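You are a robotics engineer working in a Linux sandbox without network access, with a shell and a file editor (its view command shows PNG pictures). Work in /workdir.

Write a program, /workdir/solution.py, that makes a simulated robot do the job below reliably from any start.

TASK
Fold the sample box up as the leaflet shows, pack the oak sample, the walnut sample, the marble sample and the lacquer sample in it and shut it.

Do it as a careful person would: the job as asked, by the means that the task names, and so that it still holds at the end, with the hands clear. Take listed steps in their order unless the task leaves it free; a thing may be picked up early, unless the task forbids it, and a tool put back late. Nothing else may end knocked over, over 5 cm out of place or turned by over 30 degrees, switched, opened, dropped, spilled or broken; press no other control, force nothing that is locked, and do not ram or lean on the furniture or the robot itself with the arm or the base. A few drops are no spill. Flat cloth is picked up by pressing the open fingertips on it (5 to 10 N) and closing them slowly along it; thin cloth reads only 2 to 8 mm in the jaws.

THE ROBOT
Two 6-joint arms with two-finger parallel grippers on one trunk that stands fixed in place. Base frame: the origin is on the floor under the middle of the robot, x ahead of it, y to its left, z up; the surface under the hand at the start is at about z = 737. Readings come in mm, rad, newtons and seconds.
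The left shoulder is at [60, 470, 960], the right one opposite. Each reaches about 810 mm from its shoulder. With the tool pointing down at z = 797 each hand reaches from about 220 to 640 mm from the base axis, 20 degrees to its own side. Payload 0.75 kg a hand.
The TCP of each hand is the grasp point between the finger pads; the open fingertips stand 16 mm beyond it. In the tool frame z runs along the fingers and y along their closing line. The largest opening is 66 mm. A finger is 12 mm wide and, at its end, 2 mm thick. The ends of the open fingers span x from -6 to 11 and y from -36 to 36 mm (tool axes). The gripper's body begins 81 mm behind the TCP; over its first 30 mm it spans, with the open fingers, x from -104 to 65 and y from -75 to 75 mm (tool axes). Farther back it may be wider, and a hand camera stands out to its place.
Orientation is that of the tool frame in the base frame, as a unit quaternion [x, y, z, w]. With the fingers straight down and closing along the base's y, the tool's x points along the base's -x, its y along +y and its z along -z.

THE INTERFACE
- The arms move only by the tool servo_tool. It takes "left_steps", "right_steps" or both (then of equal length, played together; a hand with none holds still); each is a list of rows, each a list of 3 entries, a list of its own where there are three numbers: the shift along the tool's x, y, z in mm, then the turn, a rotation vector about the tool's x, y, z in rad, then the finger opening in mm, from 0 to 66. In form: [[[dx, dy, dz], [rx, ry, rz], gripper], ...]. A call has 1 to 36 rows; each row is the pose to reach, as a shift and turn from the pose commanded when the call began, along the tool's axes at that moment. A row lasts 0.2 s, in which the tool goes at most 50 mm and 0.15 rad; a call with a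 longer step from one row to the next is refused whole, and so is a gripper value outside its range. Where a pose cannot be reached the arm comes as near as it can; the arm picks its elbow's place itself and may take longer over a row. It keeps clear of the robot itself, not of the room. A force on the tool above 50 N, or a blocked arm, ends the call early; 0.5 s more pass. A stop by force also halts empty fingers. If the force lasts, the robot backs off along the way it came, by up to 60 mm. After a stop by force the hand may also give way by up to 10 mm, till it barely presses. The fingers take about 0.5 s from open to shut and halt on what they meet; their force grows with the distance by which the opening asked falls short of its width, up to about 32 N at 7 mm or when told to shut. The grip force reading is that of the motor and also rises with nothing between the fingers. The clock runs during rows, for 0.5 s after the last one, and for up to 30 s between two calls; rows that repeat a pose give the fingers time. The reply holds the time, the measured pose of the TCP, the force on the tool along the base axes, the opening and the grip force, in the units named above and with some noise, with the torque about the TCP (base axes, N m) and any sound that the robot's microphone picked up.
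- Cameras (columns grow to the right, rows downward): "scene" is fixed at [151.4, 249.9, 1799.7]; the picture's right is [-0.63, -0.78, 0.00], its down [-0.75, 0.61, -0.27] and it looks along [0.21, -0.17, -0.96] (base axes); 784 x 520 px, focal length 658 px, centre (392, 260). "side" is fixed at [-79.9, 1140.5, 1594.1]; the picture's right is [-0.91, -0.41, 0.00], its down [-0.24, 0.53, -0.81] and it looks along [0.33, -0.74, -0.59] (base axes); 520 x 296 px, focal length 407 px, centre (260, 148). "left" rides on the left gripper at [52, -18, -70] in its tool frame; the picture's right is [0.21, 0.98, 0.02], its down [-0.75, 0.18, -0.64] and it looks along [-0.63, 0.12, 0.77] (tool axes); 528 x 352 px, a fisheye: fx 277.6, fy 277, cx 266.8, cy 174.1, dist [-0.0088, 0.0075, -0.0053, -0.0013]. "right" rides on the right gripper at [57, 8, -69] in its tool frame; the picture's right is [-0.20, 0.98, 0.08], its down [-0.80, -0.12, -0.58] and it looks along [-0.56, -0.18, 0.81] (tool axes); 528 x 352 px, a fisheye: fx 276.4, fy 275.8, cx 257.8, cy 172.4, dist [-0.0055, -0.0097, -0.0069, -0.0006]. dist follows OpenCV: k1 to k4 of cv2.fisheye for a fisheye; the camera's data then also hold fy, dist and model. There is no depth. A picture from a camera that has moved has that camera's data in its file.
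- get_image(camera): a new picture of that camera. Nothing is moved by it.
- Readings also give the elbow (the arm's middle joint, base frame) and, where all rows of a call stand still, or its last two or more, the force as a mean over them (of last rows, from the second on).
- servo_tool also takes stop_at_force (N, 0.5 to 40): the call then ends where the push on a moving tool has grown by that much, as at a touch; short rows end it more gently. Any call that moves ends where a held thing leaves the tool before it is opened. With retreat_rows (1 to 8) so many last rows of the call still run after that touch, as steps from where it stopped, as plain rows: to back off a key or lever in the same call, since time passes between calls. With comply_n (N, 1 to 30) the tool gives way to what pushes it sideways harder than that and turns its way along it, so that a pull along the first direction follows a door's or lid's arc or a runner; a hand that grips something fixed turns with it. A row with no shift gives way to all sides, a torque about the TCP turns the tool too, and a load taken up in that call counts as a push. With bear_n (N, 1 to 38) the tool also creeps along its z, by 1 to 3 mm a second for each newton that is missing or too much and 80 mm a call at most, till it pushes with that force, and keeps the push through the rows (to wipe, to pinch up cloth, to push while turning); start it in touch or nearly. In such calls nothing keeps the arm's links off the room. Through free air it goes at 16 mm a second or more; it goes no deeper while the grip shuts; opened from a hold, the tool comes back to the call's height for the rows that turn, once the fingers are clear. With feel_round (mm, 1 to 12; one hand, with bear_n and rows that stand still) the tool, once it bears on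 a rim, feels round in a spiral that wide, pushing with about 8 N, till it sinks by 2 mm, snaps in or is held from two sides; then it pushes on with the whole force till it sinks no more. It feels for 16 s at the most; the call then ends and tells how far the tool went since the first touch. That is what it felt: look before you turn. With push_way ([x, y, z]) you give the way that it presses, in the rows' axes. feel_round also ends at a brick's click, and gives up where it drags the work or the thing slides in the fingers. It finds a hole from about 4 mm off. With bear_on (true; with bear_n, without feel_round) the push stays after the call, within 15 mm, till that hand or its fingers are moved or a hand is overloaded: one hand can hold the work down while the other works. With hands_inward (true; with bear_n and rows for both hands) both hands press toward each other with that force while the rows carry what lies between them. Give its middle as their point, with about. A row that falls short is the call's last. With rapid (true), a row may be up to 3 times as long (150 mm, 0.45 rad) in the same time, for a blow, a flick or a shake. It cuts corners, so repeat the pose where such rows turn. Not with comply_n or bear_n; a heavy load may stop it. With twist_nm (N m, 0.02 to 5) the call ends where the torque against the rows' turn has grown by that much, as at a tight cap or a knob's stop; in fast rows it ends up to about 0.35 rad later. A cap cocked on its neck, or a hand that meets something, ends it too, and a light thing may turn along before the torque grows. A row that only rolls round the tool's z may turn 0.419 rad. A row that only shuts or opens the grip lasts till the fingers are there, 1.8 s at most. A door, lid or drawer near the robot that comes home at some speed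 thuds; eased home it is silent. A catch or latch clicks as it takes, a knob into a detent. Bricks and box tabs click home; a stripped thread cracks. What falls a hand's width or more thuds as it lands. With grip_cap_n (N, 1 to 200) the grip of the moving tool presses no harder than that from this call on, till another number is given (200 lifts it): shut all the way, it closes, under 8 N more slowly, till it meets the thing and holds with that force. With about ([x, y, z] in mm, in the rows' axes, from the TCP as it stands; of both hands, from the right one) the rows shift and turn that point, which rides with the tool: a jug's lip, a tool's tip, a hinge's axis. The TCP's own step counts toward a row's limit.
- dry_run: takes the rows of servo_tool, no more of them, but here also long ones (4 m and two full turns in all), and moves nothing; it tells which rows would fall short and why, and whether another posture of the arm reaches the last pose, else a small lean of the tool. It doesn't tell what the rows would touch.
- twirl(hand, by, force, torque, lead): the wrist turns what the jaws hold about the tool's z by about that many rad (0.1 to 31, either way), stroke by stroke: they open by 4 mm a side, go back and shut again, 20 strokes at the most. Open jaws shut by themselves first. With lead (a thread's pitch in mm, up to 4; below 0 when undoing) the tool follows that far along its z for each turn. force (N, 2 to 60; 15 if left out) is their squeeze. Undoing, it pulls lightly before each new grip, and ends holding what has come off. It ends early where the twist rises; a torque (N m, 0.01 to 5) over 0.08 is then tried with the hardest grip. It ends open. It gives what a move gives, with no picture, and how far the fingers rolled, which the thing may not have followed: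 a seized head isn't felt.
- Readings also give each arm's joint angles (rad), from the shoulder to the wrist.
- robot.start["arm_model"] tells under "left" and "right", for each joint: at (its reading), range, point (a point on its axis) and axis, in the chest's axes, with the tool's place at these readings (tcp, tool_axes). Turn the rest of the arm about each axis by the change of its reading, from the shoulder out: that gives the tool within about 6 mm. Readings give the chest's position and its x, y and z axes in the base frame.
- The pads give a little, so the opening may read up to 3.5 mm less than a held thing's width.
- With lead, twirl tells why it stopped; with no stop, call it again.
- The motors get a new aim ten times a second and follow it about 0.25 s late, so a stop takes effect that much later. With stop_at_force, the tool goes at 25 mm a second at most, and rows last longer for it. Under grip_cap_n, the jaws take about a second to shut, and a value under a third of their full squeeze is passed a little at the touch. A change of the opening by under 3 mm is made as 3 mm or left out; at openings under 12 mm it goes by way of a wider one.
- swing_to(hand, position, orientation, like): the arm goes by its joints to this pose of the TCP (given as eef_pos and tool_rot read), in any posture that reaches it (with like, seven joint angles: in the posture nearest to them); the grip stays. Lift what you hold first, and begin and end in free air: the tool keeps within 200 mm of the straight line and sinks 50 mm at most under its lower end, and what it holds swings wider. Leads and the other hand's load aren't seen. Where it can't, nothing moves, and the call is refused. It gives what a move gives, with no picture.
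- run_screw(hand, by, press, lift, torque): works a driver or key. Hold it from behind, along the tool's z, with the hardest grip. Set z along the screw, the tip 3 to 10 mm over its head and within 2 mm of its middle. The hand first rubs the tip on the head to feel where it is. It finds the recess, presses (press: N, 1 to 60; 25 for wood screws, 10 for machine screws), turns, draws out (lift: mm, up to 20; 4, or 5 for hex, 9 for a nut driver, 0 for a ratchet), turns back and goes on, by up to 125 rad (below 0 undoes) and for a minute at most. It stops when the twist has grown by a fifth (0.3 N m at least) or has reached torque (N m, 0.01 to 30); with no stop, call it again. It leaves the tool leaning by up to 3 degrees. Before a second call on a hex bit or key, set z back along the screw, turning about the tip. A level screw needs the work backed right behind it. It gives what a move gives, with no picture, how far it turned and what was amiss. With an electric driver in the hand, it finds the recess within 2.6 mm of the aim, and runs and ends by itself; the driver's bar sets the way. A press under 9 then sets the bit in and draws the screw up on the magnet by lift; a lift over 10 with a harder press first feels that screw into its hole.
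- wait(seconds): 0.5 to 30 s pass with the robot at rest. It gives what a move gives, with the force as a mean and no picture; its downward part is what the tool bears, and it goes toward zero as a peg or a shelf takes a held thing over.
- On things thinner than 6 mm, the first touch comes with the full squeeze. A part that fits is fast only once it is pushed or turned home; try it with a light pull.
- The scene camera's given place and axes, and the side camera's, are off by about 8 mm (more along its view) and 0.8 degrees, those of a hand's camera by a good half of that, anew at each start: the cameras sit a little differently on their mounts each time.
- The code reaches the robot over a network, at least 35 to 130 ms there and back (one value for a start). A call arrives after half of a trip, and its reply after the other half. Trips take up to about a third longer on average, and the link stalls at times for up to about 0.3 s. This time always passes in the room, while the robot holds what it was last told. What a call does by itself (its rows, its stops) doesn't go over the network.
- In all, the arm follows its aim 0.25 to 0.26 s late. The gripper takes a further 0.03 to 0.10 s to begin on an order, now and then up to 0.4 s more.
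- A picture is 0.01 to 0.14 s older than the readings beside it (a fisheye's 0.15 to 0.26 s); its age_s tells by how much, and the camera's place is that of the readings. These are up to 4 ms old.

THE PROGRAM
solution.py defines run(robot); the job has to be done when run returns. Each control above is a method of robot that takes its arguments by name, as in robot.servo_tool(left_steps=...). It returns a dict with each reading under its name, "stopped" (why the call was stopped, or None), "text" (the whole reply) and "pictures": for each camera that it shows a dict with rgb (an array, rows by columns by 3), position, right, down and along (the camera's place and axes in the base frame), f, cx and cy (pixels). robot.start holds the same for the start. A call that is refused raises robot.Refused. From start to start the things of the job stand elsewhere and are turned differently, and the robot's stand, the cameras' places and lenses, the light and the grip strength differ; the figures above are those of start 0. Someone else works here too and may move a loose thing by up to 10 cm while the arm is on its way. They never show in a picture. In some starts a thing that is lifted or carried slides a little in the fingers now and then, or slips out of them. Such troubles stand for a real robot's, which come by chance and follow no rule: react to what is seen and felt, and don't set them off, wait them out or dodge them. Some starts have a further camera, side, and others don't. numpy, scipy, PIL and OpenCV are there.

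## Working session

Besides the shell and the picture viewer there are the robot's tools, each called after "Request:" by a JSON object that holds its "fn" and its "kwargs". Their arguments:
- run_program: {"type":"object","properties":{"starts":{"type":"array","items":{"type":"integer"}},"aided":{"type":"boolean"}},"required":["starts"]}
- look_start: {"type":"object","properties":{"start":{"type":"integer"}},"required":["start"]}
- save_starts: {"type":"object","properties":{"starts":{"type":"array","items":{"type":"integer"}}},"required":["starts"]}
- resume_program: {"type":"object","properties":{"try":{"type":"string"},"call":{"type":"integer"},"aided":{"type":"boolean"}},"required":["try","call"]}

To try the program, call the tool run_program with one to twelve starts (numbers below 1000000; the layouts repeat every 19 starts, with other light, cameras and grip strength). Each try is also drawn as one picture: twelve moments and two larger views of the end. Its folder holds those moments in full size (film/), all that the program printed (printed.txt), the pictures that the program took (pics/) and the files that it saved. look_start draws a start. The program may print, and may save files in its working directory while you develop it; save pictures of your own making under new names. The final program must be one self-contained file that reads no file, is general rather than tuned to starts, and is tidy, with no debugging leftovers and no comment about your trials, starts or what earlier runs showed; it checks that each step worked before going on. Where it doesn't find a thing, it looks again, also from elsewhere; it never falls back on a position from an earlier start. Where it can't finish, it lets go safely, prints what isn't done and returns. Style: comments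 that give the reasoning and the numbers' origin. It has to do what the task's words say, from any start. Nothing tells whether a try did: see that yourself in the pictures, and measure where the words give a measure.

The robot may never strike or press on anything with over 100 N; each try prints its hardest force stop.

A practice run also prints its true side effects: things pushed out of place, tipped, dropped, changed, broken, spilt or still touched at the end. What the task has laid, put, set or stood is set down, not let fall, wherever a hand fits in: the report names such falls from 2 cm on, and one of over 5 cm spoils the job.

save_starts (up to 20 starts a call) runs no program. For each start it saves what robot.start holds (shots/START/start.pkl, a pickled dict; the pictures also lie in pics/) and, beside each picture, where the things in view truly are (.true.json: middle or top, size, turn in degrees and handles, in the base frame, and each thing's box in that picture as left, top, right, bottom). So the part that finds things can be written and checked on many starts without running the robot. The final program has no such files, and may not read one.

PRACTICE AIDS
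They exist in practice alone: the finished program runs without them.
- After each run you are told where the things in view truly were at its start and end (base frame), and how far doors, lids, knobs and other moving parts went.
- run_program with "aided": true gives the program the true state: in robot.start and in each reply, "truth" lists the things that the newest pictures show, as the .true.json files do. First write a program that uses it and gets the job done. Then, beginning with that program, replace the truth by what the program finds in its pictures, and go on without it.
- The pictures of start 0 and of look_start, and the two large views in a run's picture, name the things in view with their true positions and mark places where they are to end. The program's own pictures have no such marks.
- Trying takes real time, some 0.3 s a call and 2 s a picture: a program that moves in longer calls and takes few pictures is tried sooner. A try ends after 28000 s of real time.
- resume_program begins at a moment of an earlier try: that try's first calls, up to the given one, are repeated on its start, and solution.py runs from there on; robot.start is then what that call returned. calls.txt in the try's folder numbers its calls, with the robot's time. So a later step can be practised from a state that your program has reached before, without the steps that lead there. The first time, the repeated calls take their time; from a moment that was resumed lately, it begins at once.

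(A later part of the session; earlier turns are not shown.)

```bash
cd /workdir && cat src/d_bench.py && cat src/g_run.py
```

```text
# ---------------------------------------------------------------- looking and reaching

FLIPS = (1, -1)
CAMERA_ON_HAND = vec(52, 0, -84)  # from the fingertips, near enough for aiming it


def view_pose(arm, eye, target, roll):
    """Pose of a hand whose camera is at `eye` and sees `target` beyond the fingertips."""
    line = eye - target
    R = (tipped(bearing(line), np.degrees(np.arccos(line[2] / norm(line))))
         @ hand_axes(bearing(arm.shoulder - target) - 90 + roll) @ rot_y(20))
    return Pose(eye - R @ CAMERA_ON_HAND, R, OPEN)


class Bench:
    """What is known of the things on the table, and the moves that all steps share."""

    def __init__(self, robot):
        self.rig = Rig(robot)
        self.blank = Blank((0, 0, TABLE_Z), 0)
        self.table = None
        self.samples, self.packed, self.put_aside = {}, {}, set()
        self.sightings, self.touches = [], []  # of the blank, for the calibration
        self.scene_camera = None  # its corrected place and axes
        self.unsure = {}  # creases worked on since the last look, with their largest angles
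        self.last_look = self.rig.left, 0, 20
        self.holder = None  # the arm that holds the box down
        self.setbacks = 0  # in the present step

    def things(self):
        return np.vstack([self.blank.balls(), sample_balls(self.samples.values())])

    def picture(self, arm=None):
        camera = arm.name if arm else "scene"
        view = View(self.rig.call("get_image", camera=camera)["pictures"][camera], self.rig, arm)
        if not arm and self.scene_camera:
            view.p, view.R = self.scene_camera
            view.develop()
        rim, outward, _ = self.blank.rim()
        view.learn_colours(self.table.bare(self.blank) if self.table else WORK_AREA.at_height(TABLE_Z),
                           (rim - 10 * outward)[None])
        return view

    def view_from(self, arm, eye, target, roll=0):
        """A picture from as near to `eye` as the arm gets."""
        def make(nearer, higher, turn):
            place = eye + level(bearing(arm.shoulder - eye)) * (too_far + nearer) + UP * higher
            return [view_pose(arm, place, target, roll + turn)]

        too_far = max(norm((eye - arm.shoulder)[:2]) - 620, 0)
        way = self.rig.best(self.rig.ways(
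            arm, make, product((0, 30, 60, 100, 150, 210), (0, 60, 120), (0, 40, -40, 80, -80)),
            lambda nearer, higher, turn: 0.1 * (nearer + higher) + 0.05 * abs(turn), self.things()), "look")
        self.rig.travel(arm, way.poses[0], way.q, self.things())
        return self.picture(arm)

    def survey(self, stations):
        """Picture and touch the blank with both hands, and calibrate the arms on it."""
        rig, blank, views = self.rig, self.blank.folded({}), []
        for arm in rig.arms:
            self.rest(rig.other(arm))
            for y, height, roll in stations:
                views.append(self.view_from(arm, blank.to_base((0, y, height)), blank.to_base((0, y, 0)), roll))
        if not self.table:
            search_blank(views, blank, range(-180, 180, 4))
        sightings = self.sightings + [(view, blank) for view in views]
        matched, due = calibrate(rig, sightings, self.touches, (40, 30, 20, 10, 5, 3))
        DEV.log("survey", matched, due, DEV.off(blank))  # DEV
        if matched < max(500, 0.7 * due):
            raise Setback("the blank was not recognised")
        self.sightings = sightings
        self.blank.place, self.blank.yaw, rig.table_z = blank.place.copy(), blank.yaw, blank.place[2]
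        for arm in rig.arms[::-1]:
            self.touch_card(arm)
        self.rest(arm)
        calibrate(rig, sightings, self.touches, (5, 3, 3))
        DEV.log("survey", DEV.off(blank), [round(a.forward(r + a.offset)[0][2] - 6 * abs(a.forward(r + a.offset)[1][2, 0]) - blank.place[2] - CARD, 1) for a, r in self.touches])  # DEV
        DEV.save("sightings", (freeze(self), freeze([v for v, _ in self.sightings]), [(id(k), freeze(k)) for _, k in self.sightings], DEV.truth))  # DEV
        self.blank.place, self.blank.yaw, rig.table_z = blank.place.copy(), blank.yaw, blank.place[2]
        for arm in rig.arms:
            q = arm.posture(Pose(vec(400, 0, 780), hand_axes(0), OPEN))  # where the hands meet
            arm.drift = (arm.balls(q - arm.offset, OPEN) - arm.balls(q, OPEN))[:, :3].mean(axis=0) - arm.shift
        for view in views:
            view.develop()
        return views

    def touch_card(self, arm):
        """Pictures leave the fingertips' height some 4 mm in doubt; a touch settles that."""
        def make(y, lean, flip):
            point = vec(0, y, CARD)
            closing = bearing(self.blank.to_box(arm.shoulder) - point) - 90
            return [self.blank.touch(point + UP * z, closing, lean, 0, flip, 0) for z in (15, -2)]

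        ways = self.rig.ways(arm, make, product((-140, -110, -40, 40, 110, 200), (0, 15, 30), FLIPS),
                             lambda y, lean, flip: 0.5 * lean + 0.02 * abs(y), self.things())
        if ways:
            way = self.alone("touch the card", ways)
            self.reach(way, UP * 60)
            arm.push = -10 * UP
            self.rig.move(arm, way.poses[1:], step=4, dwell=1)
            self.touches.append((arm, arm.reading))
            DEV.state(self, "touch", arm)  # DEV
            self.leave(arm, UP * 80)

    def expect(self, angles):
        """Note where creases should come to rest; the next look measures them."""
        for panel, angle in angles.items():
            self.unsure[panel] = max(angle + 25, self.blank.angle[panel] + 10, self.unsure.get(panel, 0))
        self.blank.angle.update(angles)

    def look(self, arm, y, z=20, spread=80, height=240):
        """Measure the box from two places over a point on its middle line."""
        self.last_look = arm, y, z, spread, height
        eyes = [self.blank.to_base((x, y + aside * arm.side, z + height))
                for x, aside in ((-spread, -30), (spread, 70))]
        eyes.sort(key=lambda eye: norm(eye - arm.goal.p))
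        views = [self.view_from(arm, eye, self.blank.to_base((0, y, z))) for eye in eyes]
        DEV.before(self, views)  # DEV
        found = self.blank.folded({})
        share = track(views, found, self.unsure, self.table)
        guesses = []
        if share < 0.88:  # it may have been shifted
            guesses = [self.blank.slid(level(angle) * 28, 0, UP) for angle in range(0, 360, 60)]
        if share < 0.65:
            guesses.append(self.blank.folded({}))
            search_blank(views + [self.picture()], guesses[-1], self.blank.yaw + np.arange(-60, 61, 4))
        to_beat = max(share + 0.07, 0.68)
        for guess in guesses:
            matched = track(views, guess, self.unsure, self.table)
            if matched > to_beat:
                found, share, to_beat = guess, matched, matched
        DEV.after(found, share)  # DEV
        if share < 0.5:
            raise Setback("the box was not recognised")
        self.blank.place, self.blank.yaw, self.blank.angle = found.place, found.yaw, found.angle
        self.unsure = {}

    def rest(self, arm):
        """Take a hand out of the other's way and out of the scene camera's sight."""
        if arm is self.holder:
            self.release()

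        def make(y, z):
            return [Pose(vec(290, y * arm.side, z), hand_axes(90), OPEN)]

        way = self.rig.best(self.rig.ways(arm, make, product((380, 480), (960, 1040)),
                                          lambda y, z: 0.02 * (y + z), self.things()), "rest")
        if norm(arm.goal.p - way.poses[0].p) > 20:
            self.rig.travel(arm, way.poses[0], way.q, self.things())

    def reach(self, way, offset):
        """Travel to a place `offset` from a way's first pose, then go straight to that."""
        arm, first = way.arm, way.poses[0]
        self.rig.travel(arm, arm.drawn_in(shifted(first, offset)), way.q, self.things())
        self.rig.move(arm, [first], step=15)
        self.rig.settle(arm)

    def skim(self, arm, poses):
        """Feel for the table at the first pose, then go on just above it.

        The fingertips are grippy, so one that drags on the table jams and has to be raised.
        """
        arm.push = -12 * UP
        self.rig.move(arm, poses[:1], dwell=1)
        arm.push, height = np.zeros(3), arm.pose.p[2] - arm.goal.p[2] + 0.6
        trim, last = -0.6, poses[0]
        for pose in between(arm.goal, poses[1:], 12, 0.1):
            for _ in range(4):
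                self.rig.move(arm, [shifted(pose, UP * (height + trim))], step=6, turn=0.04, touching=True)
                lag = arm.pose.p - pose.p
                trim = np.clip(trim - 0.6 * (lag[2] - height), -4, 4)
                if norm(lag[:2]) < 5.5:
                    break
                height += 0.3
                self.rig.move(arm, [shifted(last, UP * (height + trim + 3)), shifted(last, UP * (height + trim))],
                              touching=True)
            else:
                return
            last = pose

    def drag(self, arm, poses):
        """Come down on card at the first pose, then go on with a light pressure on it.

        An arm that lags also presses harder, so the lag is turned into a push ahead.
        """
        self.rig.move(arm, poses[:1], step=5, touching=True)
        arm.push = -8 * UP
        self.rig.move(arm, poses[:1])
        height = arm.pose.p[2] - arm.goal.p[2]
        for pose in between(arm.goal, poses[1:], 15, 0.1):
            lag = np.inf
            while lag > 9:
                self.rig.move(arm, [shifted(pose, UP * height)], step=6)
                short = (pose.p - arm.pose.p) * [1, 1, 0]
                lag = norm(short)
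                arm.push = arm.push + 0.25 * short * (lag > 4.5)
                if norm(arm.push[:2]) > 14:
                    arm.push = np.zeros(3)
                    self.rig.move(arm, [shifted(arm.goal, -short)], touching=True)
                    return

    def leave(self, arm, offset):
        arm.push = np.zeros(3)
        self.rig.move(arm, [arm.drawn_in(shifted(arm.goal, offset))], step=12, touching=True)

    def release(self):
        if self.holder:
            arm, self.holder = self.holder, None
            self.leave(arm, UP * (self.blank.place[2] + 80 - arm.goal.p[2]))

    def alone(self, purpose, ways):
        """Choose among the ways of a one-handed step, with the other hand at rest."""
        self.release()
        if ways:
            arm = max(ways, key=lambda way: self.rig.merit(way, way.margin)).arm
            self.rest(self.rig.other(arm))
            ways = [way for way in ways if way.arm is arm]
        return self.rig.best(ways, purpose)

    def holds(self, arm, spots):
        """Ways to press both fingertips on one of some spots of the box frame, the first ones best."""
        def make(spot, closing, lean, flip, width):
            pose = self.blank.touch(vec(*spot), closing, lean * arm.side, 0, flip, width)
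            return [shifted(pose, UP * 10), pose]

        return self.rig.ways(
            arm, make, product(spots, (0, 30 * arm.side), (0, 15, 28, 40, 50), FLIPS, (OPEN, 24)),
            lambda spot, closing, lean, flip, width: 3 * spots.index(spot) + 0.05 * lean - 0.1 * width,
            self.things()[norm(self.things()[:, :3] - self.blank.to_base(WALL_TOP)) > 60]
            if WALL_TOP in spots else self.things())

    def held(self, purpose, ways, spots, look_at):
        """Choose a way and a hold that keep clear of each other, and hold the box down.

        Returns the way as it is after a look at the box in that hold.
        """
        rig = self.rig
        holder = rig.other(rig.best(ways, purpose).arm)
        holds = self.holds(holder, spots)
        if not holds:
            raise OutOfReach(f"no hand reaches to hold the box to {purpose}")

        def in_place(hold):
            return (self.holder is holder and norm(hold.poses[1].p - holder.goal.p) < 12
                    and abs(hold.q - holder.goal_q).max() < 0.12 and hold.poses[1].width == holder.goal.width)

        def room(way, hold):
            return min(way.margin, hold.margin + 10, rig.apart(way.arm, way.balls, hold.balls) + 10)

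        way, hold = max(product(ways, holds), key=lambda pair: (
            rig.merit(pair[0], room(*pair)) - pair[1].cost + 10 * in_place(pair[1])))
        DEV.log("held", purpose, way.option, round(way.margin), hold.option, round(hold.margin), round(room(way, hold)), in_place(hold))  # DEV
        if room(way, hold) < -10:
            raise OutOfReach(f"the hands are in each other's way to {purpose}")
        if not in_place(hold):
            self.rest(way.arm)
            self.release()
            self.reach(hold, UP * (70 - hold.option[0][2]))
            self.holder, holder.push = holder, -UP * HOLD_FORCE
            rig.move(holder, hold.poses[1:])
            self.look(way.arm, *look_at)
        return way._replace(poses=way.make(*way.option))

    def withdraw(self, arm):
        if arm is not self.holder and (arm.goal.p[2] < self.blank.place[2] + 60
                                       or gap(arm.balls(arm.q, arm.width), self.things()) < 15):
            arm.push = np.zeros(3)
            self.rig.move(arm, [opened(shifted(arm.pose, UP * 4), arm.goal.width)], touching=True)
            self.rig.move(arm, [opened(arm.goal, arm.width + 20)], dwell=2, touching=True, grip_cap_n=200)
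            self.leave(arm, 20 * UP - 50 * arm.goal.R[:, 2])
        self.rest(arm)

    def let_go(self):
        """Free both hands from whatever they touch: the holding one last, unless it is in the way."""
        first, last = sorted(self.rig.arms, key=lambda arm: arm is self.holder)
        try:
            self.withdraw(first)
            self.withdraw(last)
        except Setback:
            self.withdraw(last)
            self.withdraw(first)


HOLD_FORCE = 22  # the table's friction then takes some 10 N sideways
WALL_TOP = (0, -83, 51)  # the middle of the locked front wall's top


def on_card(*ys, x=0):
    return [(x, y, 2) for y in ys]


# ---------------------------------------------------------------- the job

def refine_calibration(bench):
    """Add close views of the blank where the hands will work on it."""
    bench.survey([(-130, 220, 0), (0, 300, 70), (200, 230, -60)])


# What to do, where the box has to be for it, and how.
STEPS = [
    ("find the blank and the samples", None, take_stock),
    ("calibrate the hands", LEFT_PLACE, refine_calibration),
    *[(f"fold the {side}", LEFT_PLACE, fold_side, side) for side in SIDES],
    *[(f"fold the {ear}", LEFT_PLACE, fold_ear, ear) for ear in ("right back ear", "left back ear")],
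    ("calibrate the hands again", RIGHT_PLACE, refine_calibration),
    *[(f"fold the {ear}", RIGHT_PLACE, fold_ear, ear) for ear in ("right front ear", "left front ear")],
    ("fold and lock the front wall", RIGHT_PLACE, fold_front),
    ("raise the back wall", RIGHT_PLACE, raise_back_wall),
    ("fold the right wing", RIGHT_PLACE, fold_in_jaws, "right wing", (120, 266), 96, 86),
    ("fold the left wing", RIGHT_PLACE, fold_in_jaws, "left wing", (-120, 266), 96, 86),
    ("fold the flap", RIGHT_PLACE, fold_in_jaws, "flap", (0, 318), 68, 55, 25),
    *[(f"pack the {name} sample", None, pack, name) for name in SAMPLE_COLOURS],
    ("shut the box", None, shut_lid),
]
TRIES = 9


def attempt(bench, place, step, *arguments):
    """Do a step; after a setback let go, see how the box stands and try again."""
    leeway = 25
    for count in range(TRIES):
        bench.setbacks = count
        try:
            if count:
                bench.let_go()
                if bench.table:
                    bench.look(*bench.last_look)
            if place:
                slide_box(bench, place, leeway)
            return step(bench, *arguments)
        except Setback as setback:
            DEV.log("SETBACK", setback)  # DEV
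            if DEV.give_up(setback): raise GiveUp(setback)  # DEV
            if count == TRIES - 1:
                raise GiveUp(setback) from None
            leeway = 10 if isinstance(setback, OutOfReach) or count % 3 == 2 else 25


def run(robot):
    bench = Bench(robot)
    bench = DEV.begin(bench)  # DEV
    for index, (what, *how) in enumerate(STEPS):
        if DEV.step(bench, index, what): continue  # DEV
        try:
            attempt(bench, *how)
        except GiveUp as reason:
            print(f"Could not {what}: {reason}.")
            break  # DEV
            print("Not done:", "; ".join(entry[0] for entry in STEPS[index:]))
            break
    try:
        bench.let_go()
    except Setback as setback:
        print(f"The hands could not be drawn back: {setback}.")
```

```bash
cd /workdir && cat src/e_fold.py
```

```text
# ---------------------------------------------------------------- folding

# A crease bends elastically by 14 degrees and yields beyond. Held for some seconds,
# it comes to rest at 0.6 of the farthest angle that it was bent to.
KEPT, SET_TIME = 0.6, 14
LEANS = (0, 10, -10, 20, -20, 30, -30)


def check(bench, panel, low, high):
    if not low <= bench.blank.angle[panel] <= high:
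        bench.unsure[panel] = high + 25
        raise Setback(f"the {panel} stands at {bench.blank.angle[panel]:.0f} degrees")


def overbend(bench, panel, rest):
    """How far to bend a crease for it to rest at an angle; farther if it fell short before."""
    short = rest - bench.blank.angle[panel]
    return (rest + (min(short, 8) if short < 25 else 0)) / KEPT


def pry(bench, arm, panel, length, places, height):
    """Raise a flat panel's edge, `length` beyond its crease, so that a finger gets under it.

    One fingertip presses on the card short of the crease and the other draws the edge
    toward it; then the hand tips over with the edge. A light grip does best, as a hard
    one makes the inner tip slide. But smooth card needs a firm one, so the tries alternate.
    """
    blank, rig = bench.blank, bench.rig
    _, outward, crease, _ = PANELS[panel]
    if blank.height(panel) > height:
        return

    def at(z, tilt, width, along, lean, flip):
        point = level(outward) * (crease + length + spare - OPEN) + level(outward + 90) * along
        return blank.touch(point + UP * z, outward, lean, tilt, flip, width, -1)

    def make(*option):
        return [at(*pose, *option) for pose in ((18, -7, OPEN), *[(2, tilt, 54) for tilt in (2, 15, 28, 42)])]

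    def tip(finger):
        return arm.pose.p + finger * way.option[2] * arm.pose.R[:, 1] * arm.width / 2

    def feel(z, tilt, finger):
        rig.move(arm, [at(z, tilt, OPEN, *way.option)], turn=0.05, dwell=1)
        return tip(finger)[2]

    spare = 6  # between the edge and the outer fingertip
    way = bench.alone(f"lift the {panel}", rig.ways(
        arm, make, product(places, range(-30, 31, 5), FLIPS),
        lambda along, lean, flip: 0.05 * abs(along) + 0.6 * abs(lean),
        sample_balls(bench.samples.values()) + [0, 0, 0, 5]))
    bench.reach(way, UP * 60)
    bench.expect({panel: 25})
    for _ in range(3):  # feel for the table with the outer tip and for the card with the inner
        arm.push = -21 * UP
        drop = -feel(8, -7, 1) + feel(CARD, 1, -1)
        DEV.state(bench, f"drop {drop:.1f}", arm)  # DEV
        if drop > 0.9:
            break
        bench.leave(arm, UP * 10)  # both stood on the card
        spare += 3
        rig.move(arm, [at(18, -7, OPEN, *way.option)])

    def jaws(tilt, width=41):
        # The hand follows the inner tip where that has slid, or it would drag the blank.
        pose = at(CARD, tilt, min(arm.width, 59) - max(tilt, 0) / 14, *way.option)
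        return opened(shifted(pose, (tip(-1) - inner) * [1, 1, 0]), width)

    def squeeze(pose, turn=0.03, dwell=0, grip=9):
        rig.move(arm, [pose], turn=turn, dwell=dwell, grip_cap_n=grip)
        DEV.state(bench, f"tipped {np.degrees(np.arcsin(way.option[2] * pose.R[2, 1])):.1f} G{DEV.force.get(arm.name + '_grip', 0):.0f}", arm)  # DEV

    # The jaws shut with the outer tip just off the table, which may end short of it.
    # Then that tip goes right down, to have all of the edge's height to hold on to.
    tilt = -np.degrees(((drop if drop < 4.5 else CARD) - 1) / OPEN)
    rig.move(arm, [at(CARD, tilt, OPEN, *way.option)], turn=0.03)
    inner, outer, away = tip(-1), tip(1), level(outward + blank.yaw)
    squeeze(jaws(tilt), dwell=5)
    if (outer - tip(1)) @ away < 2:  # it still sticks to the table
        squeeze(jaws(tilt + 0.9), dwell=3)
    lowest, low, shut = jaws(tilt - 2, arm.width - 1), jaws(tilt - 1, arm.width - 1), jaws(tilt - 0.8)
    squeeze(lowest, dwell=1)
    # An arm that draws in as it tips loses 6 N of its push to the friction in its joints.
    arm.push = -(21 + 6 * ((inner - arm.shoulder) @ away > 0)) * UP - 4 * away
    squeeze(low, dwell=1)
    squeeze(shut, dwell=4)
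    if bench.setbacks % 2:
        squeeze(jaws(2))
        arm.push = arm.push - 4 * away
        for tilt, turn, grip in ((18, 0.015, 16), (38, 0.03, 12)):
            rig.bear_down(arm, 2 * grip + 2)
            squeeze(jaws(tilt), turn, grip=grip)
    else:
        squeeze(jaws(18), turn=0.05)
        squeeze(jaws(38), turn=0.07)
    rig.wait(5)
    # The jaws open about the inner tip, which presses less, lest they drive it into the table.
    arm.push, held = -10 * UP, arm.pose
    rig.move(arm, [opened(shifted(held, UP + way.option[2] * held.R[:, 1] * more / 2), held.width + more)
                   for more in (0, 0, 4, 8, 12)], dwell=1, grip_cap_n=200)
    bench.leave(arm, UP * 55 + away * 8)
    bench.look(arm, level(outward)[1] * crease)
    if blank.height(panel) <= height:
        raise Setback(f"the {panel} did not come up")


def fold_side(bench, side):
    """Leaflet, step 2: a finger pushes a side wall up and over."""
    blank, rig, arm = bench.blank, bench.rig, bench.rig.left
    _, outward, crease, _ = PANELS[side]
    pry(bench, arm, side, 48, (0, 30, -30, 60, -60), 16)
    start = np.clip(blank.angle[side] - 20, 7, 60)
    over = np.linspace(92, 138, 5)  # from about 130 on, its ears wedge on the flat walls

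    def make(y, lean, first_tilt, flip):
        def at(angle, r, tilt, less=(0, 0)):
            out, z = r * cos_sin(angle) + CARD / 2 * cos_sin(angle - 90) + (crease, CARD / 2) - less
            return blank.touch(level(outward) * out + (0, y, z), outward, lean, tilt, flip, 60, 1)

        # Up to upright the edge rides on the pad, 11 mm above its tip; then the tip pushes.
        return [at(start, 53, first_tilt),
                *[at(max(angle, start + 10), 48, first_tilt, (4, 11)) for angle in (19, 35, 50, 65, 80)],
                *[at(angle, 37, 0) for angle in over]]

    if not 71 < blank.angle[side] < 100:
        ways = rig.ways(arm, make, product((25, 45, 65), LEANS, (-8, 0), FLIPS),
                        lambda y, lean, tilt, flip: 0.1 * y + 0.15 * abs(lean) + tilt, sample_balls(bench.samples.values()))
        # The wall comes far over the floor, so the holding fingers stand off the middle.
        ways = [way._replace(balls=np.vstack([way.balls, blank.folded({side: 125}).balls()])) for way in ways]
        way = bench.held(f"fold the {side}", ways, on_card(-40, -60, -105, x=-14 * level(outward)[0]), [0])
        bench.reach(way, UP * 60)
        bench.expect({side: 79})
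        inward = -level(outward + blank.yaw)
        arm.push = 2 * inward
        rig.move(arm, way.poses[1:7], step=5)
        arm.push = 3 * inward - 4 * UP
        rig.move(arm, way.poses[7:], step=5)
        rig.insist(arm, tipped(outward + blank.yaw, -over[-1])[:, 2])
        DEV.state(bench, "over", arm)  # DEV
        rig.wait(SET_TIME)
        arm.push = np.zeros(3)
        # On the way back the inner finger frees the wall, should its ears have wedged.
        astride = shifted(way.poses[7], -21 * inward - 9 * UP)
        rig.move(arm, way.poses[-2:6:-1] + [astride, opened(shifted(astride, -17 * inward), 36)],
                 step=8, dwell=1, touching=True)
        bench.leave(arm, UP * 45)
        bench.look(arm, 0)
    check(bench, side, 71, 100)


def fold_ear(bench, ear):
    """Leaflet, step 3: jaws that do not quite grip turn an ear in about its crease."""
    blank, rig = bench.blank, bench.rig
    side = PANELS[ear].parent
    back = PANELS[ear].outward > 0
    # A back ear that is short of square jams the back wall; the front wall pushes its own in.
    arm, rest, least = (rig.left, 93, 87) if back else (rig.right, 86, 76)
    edge = (level(PANELS[side].outward) * 137.5 + level(PANELS[ear].outward) * 118)[:2]
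    over = overbend(bench, ear, rest)

    def make(lean, flip):
        def at(angle, lead, width, side_at=blank.angle[side]):
            def pinch(angles):
                return blank.folded(angles).pinch(ear, edge, PANELS[side].outward, 0, flip, width)

            top = pinch({ear: angle, side: side_at}).p
            R = tipped(bearing(arm.shoulder - top), lean) @ pinch({ear: angle + lead, side: 90}).R
            return Pose(top + 13 * R[:, 2], R, width)

        # The side is first pulled out a little, or the ear would catch on the flat wall's edge.
        # Last it is drawn upright, as friction then keeps it 5 degrees steeper.
        start = blank.angle[ear]
        first = [at(angle, lead, 9, 73) for angle, lead in ((-3, 0), (0, 18), (25, 18)) if start < 20]
        return [at(start, 0, 36), at(start, 0, 9), *first,
                *[at(angle, 18, 9) for angle in np.linspace(max(start, 40), over, 7)],
                at(135, 18, 9, 90), at(115, 12, 9, 90), at(108, 5, 16, 88), at(100, 0, 28, 85)]

    if blank.angle[ear] < least:
        ways = rig.ways(arm, make, product((0, 8, 15, 22, 30), FLIPS), lambda lean, flip: 0.7 * lean)
        spots = on_card(-40, -60, -105) if back else on_card(40, 65, 110, 150)
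        way = bench.held(f"fold the {ear}", ways, spots, [edge[1]])
        bench.reach(way, UP * 40)
        bench.expect({ear: rest})
        rig.move(arm, way.poses[1:2], dwell=3, grip_cap_n=200)
        rig.move(arm, way.poses[2:-4], step=6, touching=True)
        rig.insist(arm)
        DEV.state(bench, "over", arm)  # DEV
        rig.wait(SET_TIME)
        rig.move(arm, way.poses[-4:], step=8, dwell=2, touching=True)
        bench.leave(arm, UP * 40)
        bench.look(arm, edge[1] * 0.7)
    check(bench, ear, least, 110)


def front_strip(wall, curl, along, off):
    """Point in the box frame, `along` the inner wall and `off` its outer face.

    `wall` is the front wall's angle and `curl` the sum of the two creases at its top,
    of which the outer one takes about a third.
    """
    top = curl / 3
    out, z = (48.1 * cos_sin(wall) + 6.9 * cos_sin(wall + top) + along * cos_sin(wall + curl)
              + off * cos_sin(wall + curl - 90))
    return vec(0, -86.5 - out, CARD / 2 + z)


def straddle(blank, rear, front, lean, flip):
    """The pose with one fingertip on each of two points in the box's middle plane."""
    tilt = bearing((front - rear)[1:] * [-1, 1])
    return blank.touch(rear, -90, lean, tilt, flip, norm(front - rear), -1)


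def fold_front(bench):
    """Leaflet, steps 4 and 5: raise the front wall, roll it over the ears and lock it.

    The back of one finger pushes the strip up and over. Then the other finger backs
    the wall, and the jaws close the inner wall on it.
    """
    blank, rig, arm = bench.blank, bench.rig, bench.rig.right
    creases = ("front wall", "wall top", "inner wall")
    if blank.angle["wall top"] > 70:  # it has clicked home already
        return
    pry(bench, arm, "inner wall", 46.5, (0,), 12)

    def make(x, lean, flip):
        # The strip may start half folded. The fingertip leads it once it slopes by less than
        # 36 degrees, and keeps the wall short of upright, or that would wedge between the sides.
        wall_now, curl_now = blank.angle["front wall"], max(sum(map(blank.angle.get, creases[1:])), 25)
        path = [(0, curl_now - 18, 54, -40, 0), (0, curl_now - 10, 37, -40, 0)] + [
            (wall, max(curl, curl_now), along, tilt, width) for wall, curl, along, tilt, width in (
                (10, 32, 33, -40, 20), (25, 38, 32, -38, 50), (40, 44, 32, -36, 62), (57, 48, 32, -36, 62),
                (72, 52, 33, -36, 62), (84, 55, 35, -36, 62), (86, 72, 37, -36, 62), (84, 95, 37, -36, 62))]
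        rising = [blank.touch(front_strip(max(wall, wall_now), curl, along, 3), -90, lean, tilt, flip, width, -1)
                  for wall, curl, along, tilt, width in path]
        if curl_now > 95:  # a push on the inner wall would only curl it more: push the wall itself
            rising = [blank.touch(front_strip(wall, 0, -27, 1.5), -90, lean, -40, flip, OPEN, 1)
                      for wall in np.linspace(wall_now - 10, 80, len(path))]
        closing = [straddle(blank, front_strip(89 - short, max(curl, curl_now), 37, 1.5) + (0, -1, 3),
                            vec(0, -88 - short, 19.5), lean, flip)
                   for curl, short in ((105, 7), (120, 7), (135, 7), (150, 6), (165, 4), (180, 2))]
        # It works off the middle, to leave room for the other hand on the wall.
        return [shifted(pose, level(blank.yaw) * x) for pose in (*rising, *closing, rocked(blank, closing[-1], 18))]

    def press(lean, tilt, flip):
        R = rot_z(blank.yaw) @ hand_axes(0, lean, tilt, flip)
        return [Pose(blank.to_base((-60, -82.5, z)) - back * R[:, 2], R, 0)  # the soft arm is commanded to the last
                for z, back in ((62, 25), (62, 0), (53, 0), (25, 0))]

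    bench.rest(arm)
    presses = rig.ways(rig.left, press, product((12, 20, 28), (20, 26, 34, 42), FLIPS),
                       lambda lean, tilt, flip: 0.5 * abs(lean - 18) + 0.5 * abs(tilt - 26))
    ways, thumbs = [], {}
    for way in rig.ways(arm, make, product((35, 48, 60), LEANS, FLIPS), lambda x, lean, flip: 0.4 * x + 0.6 * abs(lean),
                        sample_balls(bench.samples.values())):
        # The other hand holds the floor down for the first 13 poses, comes to the wall
        # at the last but one and presses on it at the last.
        balls = np.split(way.balls, len(way.poses))
        beside = [thumb for thumb in presses if rig.apart(arm, balls[-2], thumb.balls) > 0
                  and rig.apart(arm, balls[-1], np.split(thumb.balls, 2)[1]) > -4]
        if beside:
            thumbs[way.option] = rig.best(beside, "press on the front wall")
            ways.append(way._replace(balls=np.vstack(balls[:13]), cost=way.cost + thumbs[way.option].cost))
    way = bench.held("fold the front wall", ways, on_card(40, 65, 110), [-110])
    DEV.mark(bench, 9, "front")  # DEV
    bench.reach(way, -55 * way.poses[0].R[:, 2])
    bench.expect(dict(zip(creases, (65, 25, 80))))
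    rig.clicks = 0
    rig.move(arm, way.poses[1:8], step=6, touching=True, grip_cap_n=200)
    DEV.state(bench, "up", arm)  # DEV
    # The ears are in the way till they have been pressed down. The jaws must wait for that,
    # or the fingertip would slide up to the crease, where it has no leverage.
    arm.push = -6 * UP
    for pose in way.poses[8:-1]:
        if pose is way.poses[-5]:
            bench.rest(bench.holder)
        for part in between(arm.goal, [pose], 6, 0.1):
            rig.move(arm, [part])
            arm.push = -UP * np.interp(arm.pose.p[2] - part.p[2], [0, 6, 14], [3, 7, 22])
        DEV.state(bench, "curl", arm)  # DEV
    rig.move(arm, [opened(arm.goal, 0)], dwell=3)
    DEV.state(bench, "pinch", arm)  # DEV
    if 5 < arm.width < 21:
        lock_front(bench, thumbs[way.option])
    if not rig.clicks:
        arm.push = np.zeros(3)
        rig.move(arm, way.poses[-4:8:-1], step=6, touching=True)
    bench.leave(arm, UP * 65)
    bench.look(arm, -60)
    if not rig.clicks:
        raise Setback("the front wall's tabs did not click home")
    check(bench, "front wall", 80, 100)


def rocked(blank, pose, angle):
    """Shut jaws on the front wall, tipped inward about its top."""
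    return swung(opened(pose, 0), blank.to_base((0, -88, 49)), tipped(blank.yaw + 90, angle))


def lock_front(bench, thumb):
    """Get the pinched inner wall's tabs down into their slots, which takes some 30 N.

    The left fingertips press on the wall's top, and rocking the right jaws drags it down.
    """
    blank, rig, arm = bench.blank, bench.rig, bench.rig.right
    pinched = arm.pose
    blank.place = blank.to_base((0, blank.to_box(pinched.p)[1] + 83.5, 0))  # the box has followed the jaws
    blank.angle.update({"front wall": 90, "wall top": 57, "inner wall": 123})
    thumb = thumb._replace(poses=thumb.make(*thumb.option)[1:])
    bench.reach(thumb, -25 * thumb.poses[0].R[:, 2])
    rig.move(thumb.arm, thumb.poses[1:2], step=3, touching=True)
    DEV.state(bench, f"thumb {thumb.option}", thumb.arm)  # DEV
    rig.bear_down(thumb.arm, 38)
    DEV.state(bench, "thumb", thumb.arm)  # DEV
    arm.push = -10 * UP
    # Rocking back, the jaws slip and get a tighter hold.
    for back, forth in ((0, 14), (-4, 18), (-4, 18), (-4, 22), (-4, 18)):
        locked = rig.clicks > 1
        rig.move(arm, [rocked(blank, pinched, back), rocked(blank, pinched, forth)], turn=0.05, dwell=3)
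        DEV.state(bench, f"rock {forth} L{thumb.arm.force:.0f}", arm)  # DEV
        rig.wait(SET_TIME)
        DEV.state(bench, "thumb", thumb.arm)  # DEV
        if rig.clicks:
            blank.angle.update({panel: 89.5 for panel in PANELS if re.search("side|front|top|inner", panel)})
            bench.unsure = {}
        if locked:  # the stroke after the click takes the tabs fully home
            break
    # The rocked hand's forearm hangs over the other hand, so it goes upright first.
    arm.push = np.zeros(3)
    rig.move(arm, [opened(arm.goal, 30), opened(pinched, 30)], dwell=2, touching=True)
    bench.leave(thumb.arm, 9 * UP - 25 * thumb.arm.goal.R[:, 2])
    bench.rest(thumb.arm)


def lid_slope(blank):
    """The lid's angle with the table: 0 when flat, 180 when shut."""
    return blank.angle["back wall"] + blank.angle["lid"]


def lid_point(blank, along, panel="lid"):
    """The point of the box frame on the outside of lid or flap, `along` from its crease."""
    R, shift = blank.frames()[panel]
    return blank.to_box(R @ vec(0, PANELS[panel].crease + along, 0) + shift)


def look_at_lid(blank):
    return lid_point(blank, 110)[1:]


BOX_HOLDS = [*on_card(0, -25), WALL_TOP]


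def raise_back_wall(bench):
    """Leaflet, step 6: lift the lid by its flap; the back wall's crease, being farthest, yields.

    The right hand holds the front wall. It first tips the box by that, which lifts the
    flap far enough off the table for the left jaws to get round it.
    """
    blank, rig, arm, holder = bench.blank, bench.rig, bench.rig.left, bench.rig.right

    def hold(lean, flip):
        pose = blank.touch(vec(0, -83.3, 20), -90, lean, 0, flip, 30)
        return [pose, swung(opened(pose, 6.5), blank.to_base((0, -88, 0)), tipped(blank.yaw - 90, 6))]

    def make(lean, flip):
        def at(wall, lid, slope, width=7):
            angles = {"back wall": wall, "lid": lid, "flap": slope - wall - lid}
            return blank.folded(angles).pinch("flap", (0, 316), 90, lean, flip, width)

        # The hand clears the table at 45 degrees and stays within reach up to 75.
        start = max(blank.angle["back wall"], 0) + 5
        first = at(start, 0, 45, OPEN)
        return [shifted(first, level(blank.yaw + 90) * 55), first,
                *[at(start + (90 - start) * part, 6 * part, 45 + 30 * part) for part in np.linspace(0, 1, 10)],
                at(72, 3, 66), at(56, 2, 56), at(42, 2, 48), at(42, 2, 48, 50)]

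    if blank.angle["back wall"] < 28:
        options = list(product((0, 15, -15, 30, -30), FLIPS))
        grip = bench.alone("hold the front wall", rig.ways(holder, hold, options, lambda lean, flip: abs(lean)))
        bench.reach(grip, UP * 50)
        way = rig.best(rig.ways(arm, make, options, lambda lean, flip: 0.3 * abs(lean)), "raise the back wall")
        bench.reach(way, UP * 40)
        bench.expect({"back wall": 38, "lid": 3, "flap": 3})
        rig.move(holder, [opened(holder.goal, 6.5)], dwell=3, touching=True, grip_cap_n=200)
        rig.move(holder, grip.poses[1:], turn=0.03, dwell=2)
        DEV.state(bench, f"tipped {DEV.truth.get('flap', {}).get('centre')}", holder)  # DEV
        rig.move(arm, way.poses[1:2], step=8, dwell=1)
        DEV.state(bench, "round", arm)  # DEV
        rig.move(arm, way.poses[2:3], step=2, dwell=3, touching=True, grip_cap_n=200)
        DEV.state(bench, "grip", arm)  # DEV
        holder.push = -8 * UP
        rig.move(holder, [opened(grip.poses[0], 6.5)], turn=0.03)
        rig.move(arm, way.poses[3:-4], step=12, touching=True)
        DEV.state(bench, "over", arm)  # DEV
        rig.wait(SET_TIME)
        rig.move(arm, way.poses[-4:], step=12, dwell=3, touching=True)
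        bench.leave(arm, -45 * arm.goal.R[:, 2])
        holder.push = np.zeros(3)
        rig.move(holder, grip.poses[:1], dwell=2, touching=True)
        bench.leave(holder, UP * 50)
        bench.look(arm, *look_at_lid(blank))
    check(bench, "back wall", 28, 100)


def fold_in_jaws(bench, panel, point, rest, least, lid_to=None):
    """Leaflet, step 7: grip a wing or the flap of the raised lid and turn it with the hand.

    The lid would dodge a push, but not a twist. It may be led to the slope `lid_to`
    meanwhile, to keep the hand within reach.
    """
    blank, rig, arm = bench.blank, bench.rig, bench.rig.left
    over = overbend(bench, panel, rest)

    def make(first_lean, last_lean, flip):
        start, wall = blank.angle[panel], blank.angle["back wall"]
        low = wall if lid_to is None else min(wall, lid_to - blank.angle["lid"])

        def at(angle, wall, width=0):
            lean = np.interp(angle, [80, 160], [first_lean, last_lean])
            return blank.folded({panel: angle, "back wall": wall}).pinch(panel, point, 90, lean, flip, width)

        end = min(wall, low + 12)
        return [at(start, wall, 50),
                *[at(start + (over - start) * part, wall + (low - wall) * part) for part in np.linspace(0, 1, 9)],
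                at((over + rest) / 2, low), at(rest, end), at(rest, end, 30)]

    if blank.angle[panel] < least:
        # A hand that leans away from a wing's crease has more room between wing and lid.
        ways = rig.ways(arm, make, product(range(-18, 19, 9), range(-45, 46, 9), FLIPS),
                        lambda first, last, flip: 0.2 * abs(first) + 1.2 * abs(last + 36 * np.sign(point[0])))
        way = bench.held(f"fold the {panel}", ways, BOX_HOLDS, look_at_lid(blank))
        bench.reach(way, -(360 - point[1]) * way.poses[0].R[:, 2])
        bench.expect({**{name: blank.angle[name] for name in ("back wall", "lid", "flap")}, panel: rest})
        rig.move(arm, way.poses[1:2], dwell=4, touching=True, grip_cap_n=200)
        DEV.state(bench, "grip", arm)  # DEV
        rig.move(arm, way.poses[2:-3], step=8, touching=True)
        DEV.state(bench, "over", arm)  # DEV
        rig.wait(SET_TIME)
        rig.move(arm, way.poses[-3:], step=8, dwell=3, touching=True)
        bench.leave(arm, -(360 - point[1]) * arm.goal.R[:, 2])
        bench.look(arm, *look_at_lid(blank))
    check(bench, panel, least, 110)


def lid_at(blank, slope, flap=None):
    """The box with its lid at a slope; the back wall gives way first, up to upright."""
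    wall = min(slope - max(blank.angle["lid"], 6), 90)
    return blank.folded({"back wall": wall, "lid": slope - wall, "flap": flap or blank.angle["flap"]})


AJAR = 150  # the lid's slope at which the wings are in and the flap is well above the wall


def shut_lid(bench):
    """Leaflet, step 8: bring the lid over, tuck the flap in and press the lid flush."""
    blank, rig = bench.blank, bench.rig
    if lid_slope(blank) < 168:
        swing_lid_over(bench)
        DEV.mark(bench, len(STEPS) - 1, "swung")  # DEV
        tuck_flap(bench)
    else:
        press_lid(bench)
    bench.look(rig.right, -40, 50, spread=125, height=160)  # from low down, a raised lid sticks out
    if not 176 < lid_slope(blank) < 186:
        raise Setback("the lid is not flush")


def swing_lid_over(bench):
    """Two left fingertips push the lid over from behind, and keep it ajar."""
    blank, rig, arm = bench.blank, bench.rig, bench.rig.left

    def make(last_lean, flip):
        return [blank.touch(lid_point(lid_at(blank, slope), 95), 0, np.interp(slope, [40, AJAR], [62, last_lean]), 0, flip)
                for slope in np.linspace(min(lid_slope(blank), AJAR) - 10, AJAR, 12)]

    swept = np.vstack([lid_at(blank, slope).balls() for slope in (120, 135, AJAR)])
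    swept = swept[swept[:, 2] > blank.place[2] + 80]
    ways = [way._replace(balls=np.vstack([way.balls, swept]))
            for way in rig.ways(arm, make, product((48, 58), FLIPS))]
    way = bench.held("swing the lid over", ways, [WALL_TOP], look_at_lid(blank))
    bench.reach(way, -70 * way.poses[0].R[:, 2])
    bench.expect({"back wall": 88, "lid": AJAR - 90})
    rig.move(arm, way.poses[1:], step=10, touching=True)
    DEV.state(bench, "over", arm)  # DEV
    bench.leave(bench.holder, -50 * bench.holder.goal.R[:, 2])
    bench.release()
    bench.look(rig.right, -70, 70)
    if lid_slope(blank) < AJAR - 9:
        raise Setback("a wing has caught on a side wall")


def tuck_flap(bench):
    """One right fingertip takes the lid over, the other bends the flap in behind the front wall.

    The flap has to be past 96 degrees to get in. It then springs back against the wall,
    which holds the lid shut.
    """
    blank, rig, arm, stop = bench.blank, bench.rig, bench.rig.right, bench.rig.left

    def make(lean, flip):
        def on_lid(slope):
            return blank.touch(lid_point(lid_at(blank, slope), 140), -90, lean, -18, flip, OPEN, -1)

        def on_both(slope, flap):
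            box = lid_at(blank, slope, flap)
            return straddle(blank, lid_point(box, 140), lid_point(box, 23, "flap"), lean, flip)

        return [on_lid(AJAR - 7), on_lid(158),
                on_both(158, 70), on_both(158, 95), on_both(158, 118), on_both(165, 118), on_both(171, 112),
                *pressing(blank, lean, flip)]

    def behind(lean, flip):
        return [blank.touch(vec(0, y, z), 0, lean, 0, flip) for y, z in ((112, 6), (97, 3), (97, 0))]

    way = rig.best(rig.ways(arm, make, product(LEANS, FLIPS), lambda lean, flip: 0.4 * abs(lean)), "tuck the flap in")
    backing = rig.best(rig.ways(stop, behind, product((45, 55), FLIPS), lambda lean, flip: 0.1 * lean), "back the box")
    bench.reach(way, -30 * way.poses[0].R[:, 2])
    bench.expect({"back wall": 90, "lid": 68})
    rig.move(arm, way.poses[1:2], step=6, touching=True, grip_cap_n=200)
    DEV.state(bench, "low", arm)  # DEV
    # The tuck pushes the box backward, so the left fingertips go and stand behind it.
    bench.leave(stop, -70 * stop.goal.R[:, 2])
    bench.reach(backing, -70 * backing.poses[0].R[:, 2])
    rig.move(stop, backing.poses[1:2], step=5, touching=True)
    stop.push = -12 * UP
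    rig.move(stop, backing.poses[2:])
    DEV.state(bench, "stop", stop)  # DEV
    arm.push = 5 * level(blank.yaw + 90) - 2 * UP
    rig.move(arm, way.poses[2:5], step=4, dwell=2)
    rig.insist(arm)
    DEV.state(bench, "bent", arm)  # DEV
    rig.move(arm, way.poses[5:7], step=4)
    DEV.state(bench, "in", arm)  # DEV
    press_flush(bench, way)
    bench.leave(stop, -70 * stop.goal.R[:, 2])
    bench.rest(stop)


def pressing(blank, lean, flip):
    """One fingertip on the lid and one on the front wall, since the lid has no stop of its own."""
    return [straddle(blank, vec(0, -53, lid), vec(0, -83, wall), lean, flip) for lid, wall in ((64, 56), (51, 51))]


def press_lid(bench):
    """Press down a lid that has crept up with its flap still in."""
    way = bench.alone("press the lid", bench.rig.ways(
        bench.rig.right, lambda lean, flip: pressing(bench.blank, lean, flip), product(LEANS, FLIPS),
        lambda lean, flip: 0.4 * abs(lean)))
    bench.rig.travel(way.arm, shifted(way.poses[0], UP * 45), way.q, bench.things())
    press_flush(bench, way)


def press_flush(bench, way):
    rig, arm = bench.rig, way.arm
    arm.push = -6 * UP
    rig.move(arm, way.poses[-2:], step=4)
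    rig.insist(arm, UP)
    DEV.state(bench, "flush", arm)  # DEV
    rig.wait(SET_TIME)
    bench.blank.angle["flap"] = 90
    bench.expect({"back wall": 90, "lid": 90})
    bench.leave(arm, UP * 50)
```

```bash
cd /workdir && cat src/z_dev.py && cat dev/ed.py && grep -n "release()\|\.rest(" src/f_pack.py
```

```text
import pickle, time, zlib, base64, traceback
def freeze(o,top=False):
    if isinstance(o,Arm) and not top: return ('@arm',o.name)
    if isinstance(o,Rig): return ('@rig',[freeze(a.__dict__) for a in o.arms],{k:v for k,v in o.__dict__.items() if k not in('robot','arms','left','right')})
    if isinstance(o,View): return ('@obj','View',freeze({k:v for k,v in o.__dict__.items() if k in 'arm rgb focal centre fisheye p R robot_balls reading width on_tool'.split()}))
    if isinstance(o,(Bench,Blank,Table)): return ('@obj',type(o).__name__,freeze({k:v for k,v in o.__dict__.items() if k!='sightings'}))
    if isinstance(o,Way): return None
    if hasattr(o,'_fields'): return ('@nt',type(o).__name__,[freeze(x) for x in o])
    if isinstance(o,dict): return {k:freeze(v) for k,v in o.items()}
    if isinstance(o,(list,tuple)): return type(o)(freeze(x) for x in o)
    if isinstance(o,np.ndarray): return o.astype(np.float16) if o.size>20000 and o.dtype==float else o.copy()
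    return o
def thaw(o,C):
    if isinstance(o,tuple) and o and isinstance(o[0],str) and o[0][:1]=='@':
        if o[0]=='@arm': return getattr(C['rig'],o[1])
        if o[0]=='@nt': return globals()[o[1]](*thaw(o[2],C))
        if o[0]=='@rig':
            r=C['rig']=Rig.__new__(Rig); r.__dict__.update(o[2]); r.robot=C.get('robot'); r.arms=[Arm.__new__(Arm) for _ in o[1]]; r.left,r.right=r.arms
            for a,d in zip(r.arms,o[1]): a.__dict__.update(thaw(d,C))
            return r
        k=globals()[o[1]]; x=k.__new__(k); x.__dict__.update(thaw(o[2],C))
        if k is Bench: [a.__dict__.setdefault('drift',np.zeros(3)) for a in x.rig.arms]
        if k is Bench: x.sightings=[]; x.__dict__.setdefault('touches',[]); x.setbacks=0; x.__dict__.setdefault('put_aside',set()); x.unsure=x.unsure if isinstance(x.unsure,dict) else {n:x.blank.angle[n]+25 for n in x.unsure}
        return x
    if isinstance(o,dict): return {k:thaw(v,C) for k,v in o.items()}
    if isinstance(o,(list,tuple)): return type(o)(thaw(x,C) for x in o)
    if isinstance(o,np.ndarray) and o.dtype==np.float16: return o.astype(float)
    return o
def abbr(n): return dict(flap='FL',lid='L').get(n) or ''.join(w[0] for w in n.split()).upper()
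class Dev:
    n=0; truth={}; f=None; t=0; STATE=None; first=0; last=99; cheat=False; k=0; match=None; quiet=('plan press','plan look','plan rest','plan take','plan fold','plan raise','plan swing')
    def log(s,*a):
        if ' '.join(map(str,a[:2])).startswith(s.quiet): return
        if s.f is None: s.f=open('log.txt','w')
        with np.printoptions(precision=1,suppress=True,linewidth=250): print(f'#{s.n}',*a,file=s.f,flush=True)
    def reply(s,control,r):
        s.n+=1; s.t=r.get('t',s.t); s.take(r); s.force={k:r.get(k+'_force',s.force.get(k)) for k in('left','right','left_grip','right_grip')}
        for l in r['text'].split('\n'):
            if l and not l.startswith(('t:','left_','right_','chest','left joints','right joints','taken','stops so far','every row')): s.log('!!',control,l[:160])
    def take(s,r):
        s.fresh={t['name'].replace('sample box ','').replace('lid ',''):dict(t,n=s.n) for t in r.get('truth',[])}; s.truth=dict(s.truth,**s.fresh)
    def save(s,name,obj): open(name+'.pkz','wb').write(zlib.compress(pickle.dumps(obj),1))
    def slow(s,b,arm,poses,cams=(),**k):
        for i,p in enumerate(poses):
            b.rig.move(arm,[p],**k); s.state(b,f'{i} F{np.round(s.force[arm.name]).astype(int)}',arm)
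            for c in cams: b.rig.call('get_image',camera=c)
    jf=None
    def moved(s,a,free):
        if s.jf is None: s.jf=open('joints.txt','w')
        print(s.n,a.side,int(free),int(a.command_known),*np.r_[a.goal_q,a.q,a.command+a.offset,a.heading,a.trim,a.push,a.lead(a.q,0)].round(5),file=s.jf,flush=True)
    def mark(s,b,i,name): s.save(name,(freeze(b),i,s.n,s.truth))
    force={}
    def begin(s,b):
        s.take(b.rig.robot.start)
        if s.STATE:
            st,s.first,s.n,s.truth=pickle.loads(zlib.decompress(base64.b64decode(s.STATE))); b=thaw(st,dict(robot=b.rig.robot))
        return b
    def step(s,b,i,what):
        if not s.first<=i<=s.last+1: return True
        s.save(f'state_{i}',(freeze(b),i,s.n,s.truth)); s.log('=====',i,what,f't={s.t:.0f}'); return i>s.last
    setbacks=0; patience=4
    def give_up(s,e):
        s.setbacks+='sample' not in str(e); return s.setbacks>=s.patience
    def off(s,k):
        t=s.truth.get('sample box')
        if not t: return ''
        d=-k.to_box(vec(*t['centre'][:2],t['foot_top_z'][0]))
        return f"err {d[0]:.0f},{d[1]:.0f},{d[2]:.0f},{wrap(k.yaw-t['yaw']):.0f}".replace('-0','0')+(f" tilt{t['tilt']}" if t['tilt'] else '')
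    said={}; pull=0; tips=False
    def angles(s,k=None):
        out=[]
        for n in PANELS:
            t=s.fresh.get(n,{}).get('now')
            if t is None: continue
            bad=k and abs(k.angle[n]-t)>3.5
            if abs(t-s.said.get(n,0))>1.9 or bad: s.said[n]=t; out.append(f"{abbr(n)}={t:.0f}"+(f"(est {k.angle[n]:.0f})" if bad else ''))
        return ' '.join(out)
    def state(s,b,tag,a):
        B=rot_z(b.blank.yaw); f=lambda v:','.join(str(round(x)) for x in v)
        s.log(' ',tag,f'lag {f((a.pose.p-a.goal.p)@B)} push {f(a.push@B)} w{a.width:.1f} F{a.force:.0f}',s.off(b.blank),s.angles(),*([b.blank.to_box(a.pose.p+k*a.pose.R[:,1]*a.width/2) for k in(1,-1)] if s.tips else []))
    def sample(s,name,x,old):
        t=s.truth.get(name+' sample'); s.log('  sample',name,x.p[:2],'moved',round(norm(x.p-old)),round(float(x.score),2),*(['err',x.p[:2]-t['centre'][:2],round(wrap(2*(x.yaw-t['yaw']))/2)] if t else []))
    def before(s,b,views):
        s.fresh={k:t for k,t in s.truth.items() if t['n']>s.n-2*len(views)}
        s.save(f'look_{s.n:04d}',(freeze(b),freeze(views),s.truth,list(s.fresh)))
        if s.cheat:
            for n in PANELS:
                if 'now' in s.fresh.get(n,{}): b.blank.angle[n]=float(s.fresh[n]['now'])*(abs(s.fresh[n]['now'])>1)
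            if 0<b.blank.angle['wall top']+b.blank.angle['inner wall']<50: b.blank.angle['inner wall']+=b.blank.angle['wall top']; b.blank.angle['wall top']=0
            b.unsure={}
    def after(s,k,share):
        est=' '.join(f"{abbr(n)}={k.angle[n]:.0f}" for n in PANELS if abs(k.angle[n]-s.said.get(n,0))>1.9)
        s.log('  look',f'{share:.2f}',k.place[:2].round(),round(k.yaw),s.off(k),s.angles(k) if s.truth else est)
        if not s.truth: s.said.update(k.angle)
DEV=Dev()
def sub(f,*pairs):
    import glob
    p=glob.glob(f'/workdir/src/{f}_*.py')[0] if len(f)==1 else f; s=open(p).read()
    for a,b in zip(pairs[::2],pairs[1::2]):
        if isinstance(a,tuple):
            i=s.index(a[0]); j=s.index(a[1],i+1) if a[1] else len(s); s=s[:i]+b+s[j:]
        else:
            assert s.count(a)==1,(s.count(a),a); s=s.replace(a,b)
    open(p,'w').write(s)
20:        bench.rest(arm)
46:    bench.release()
47:    bench.rest(bench.rig.other(arm))
59:            bench.rest(arm)
```

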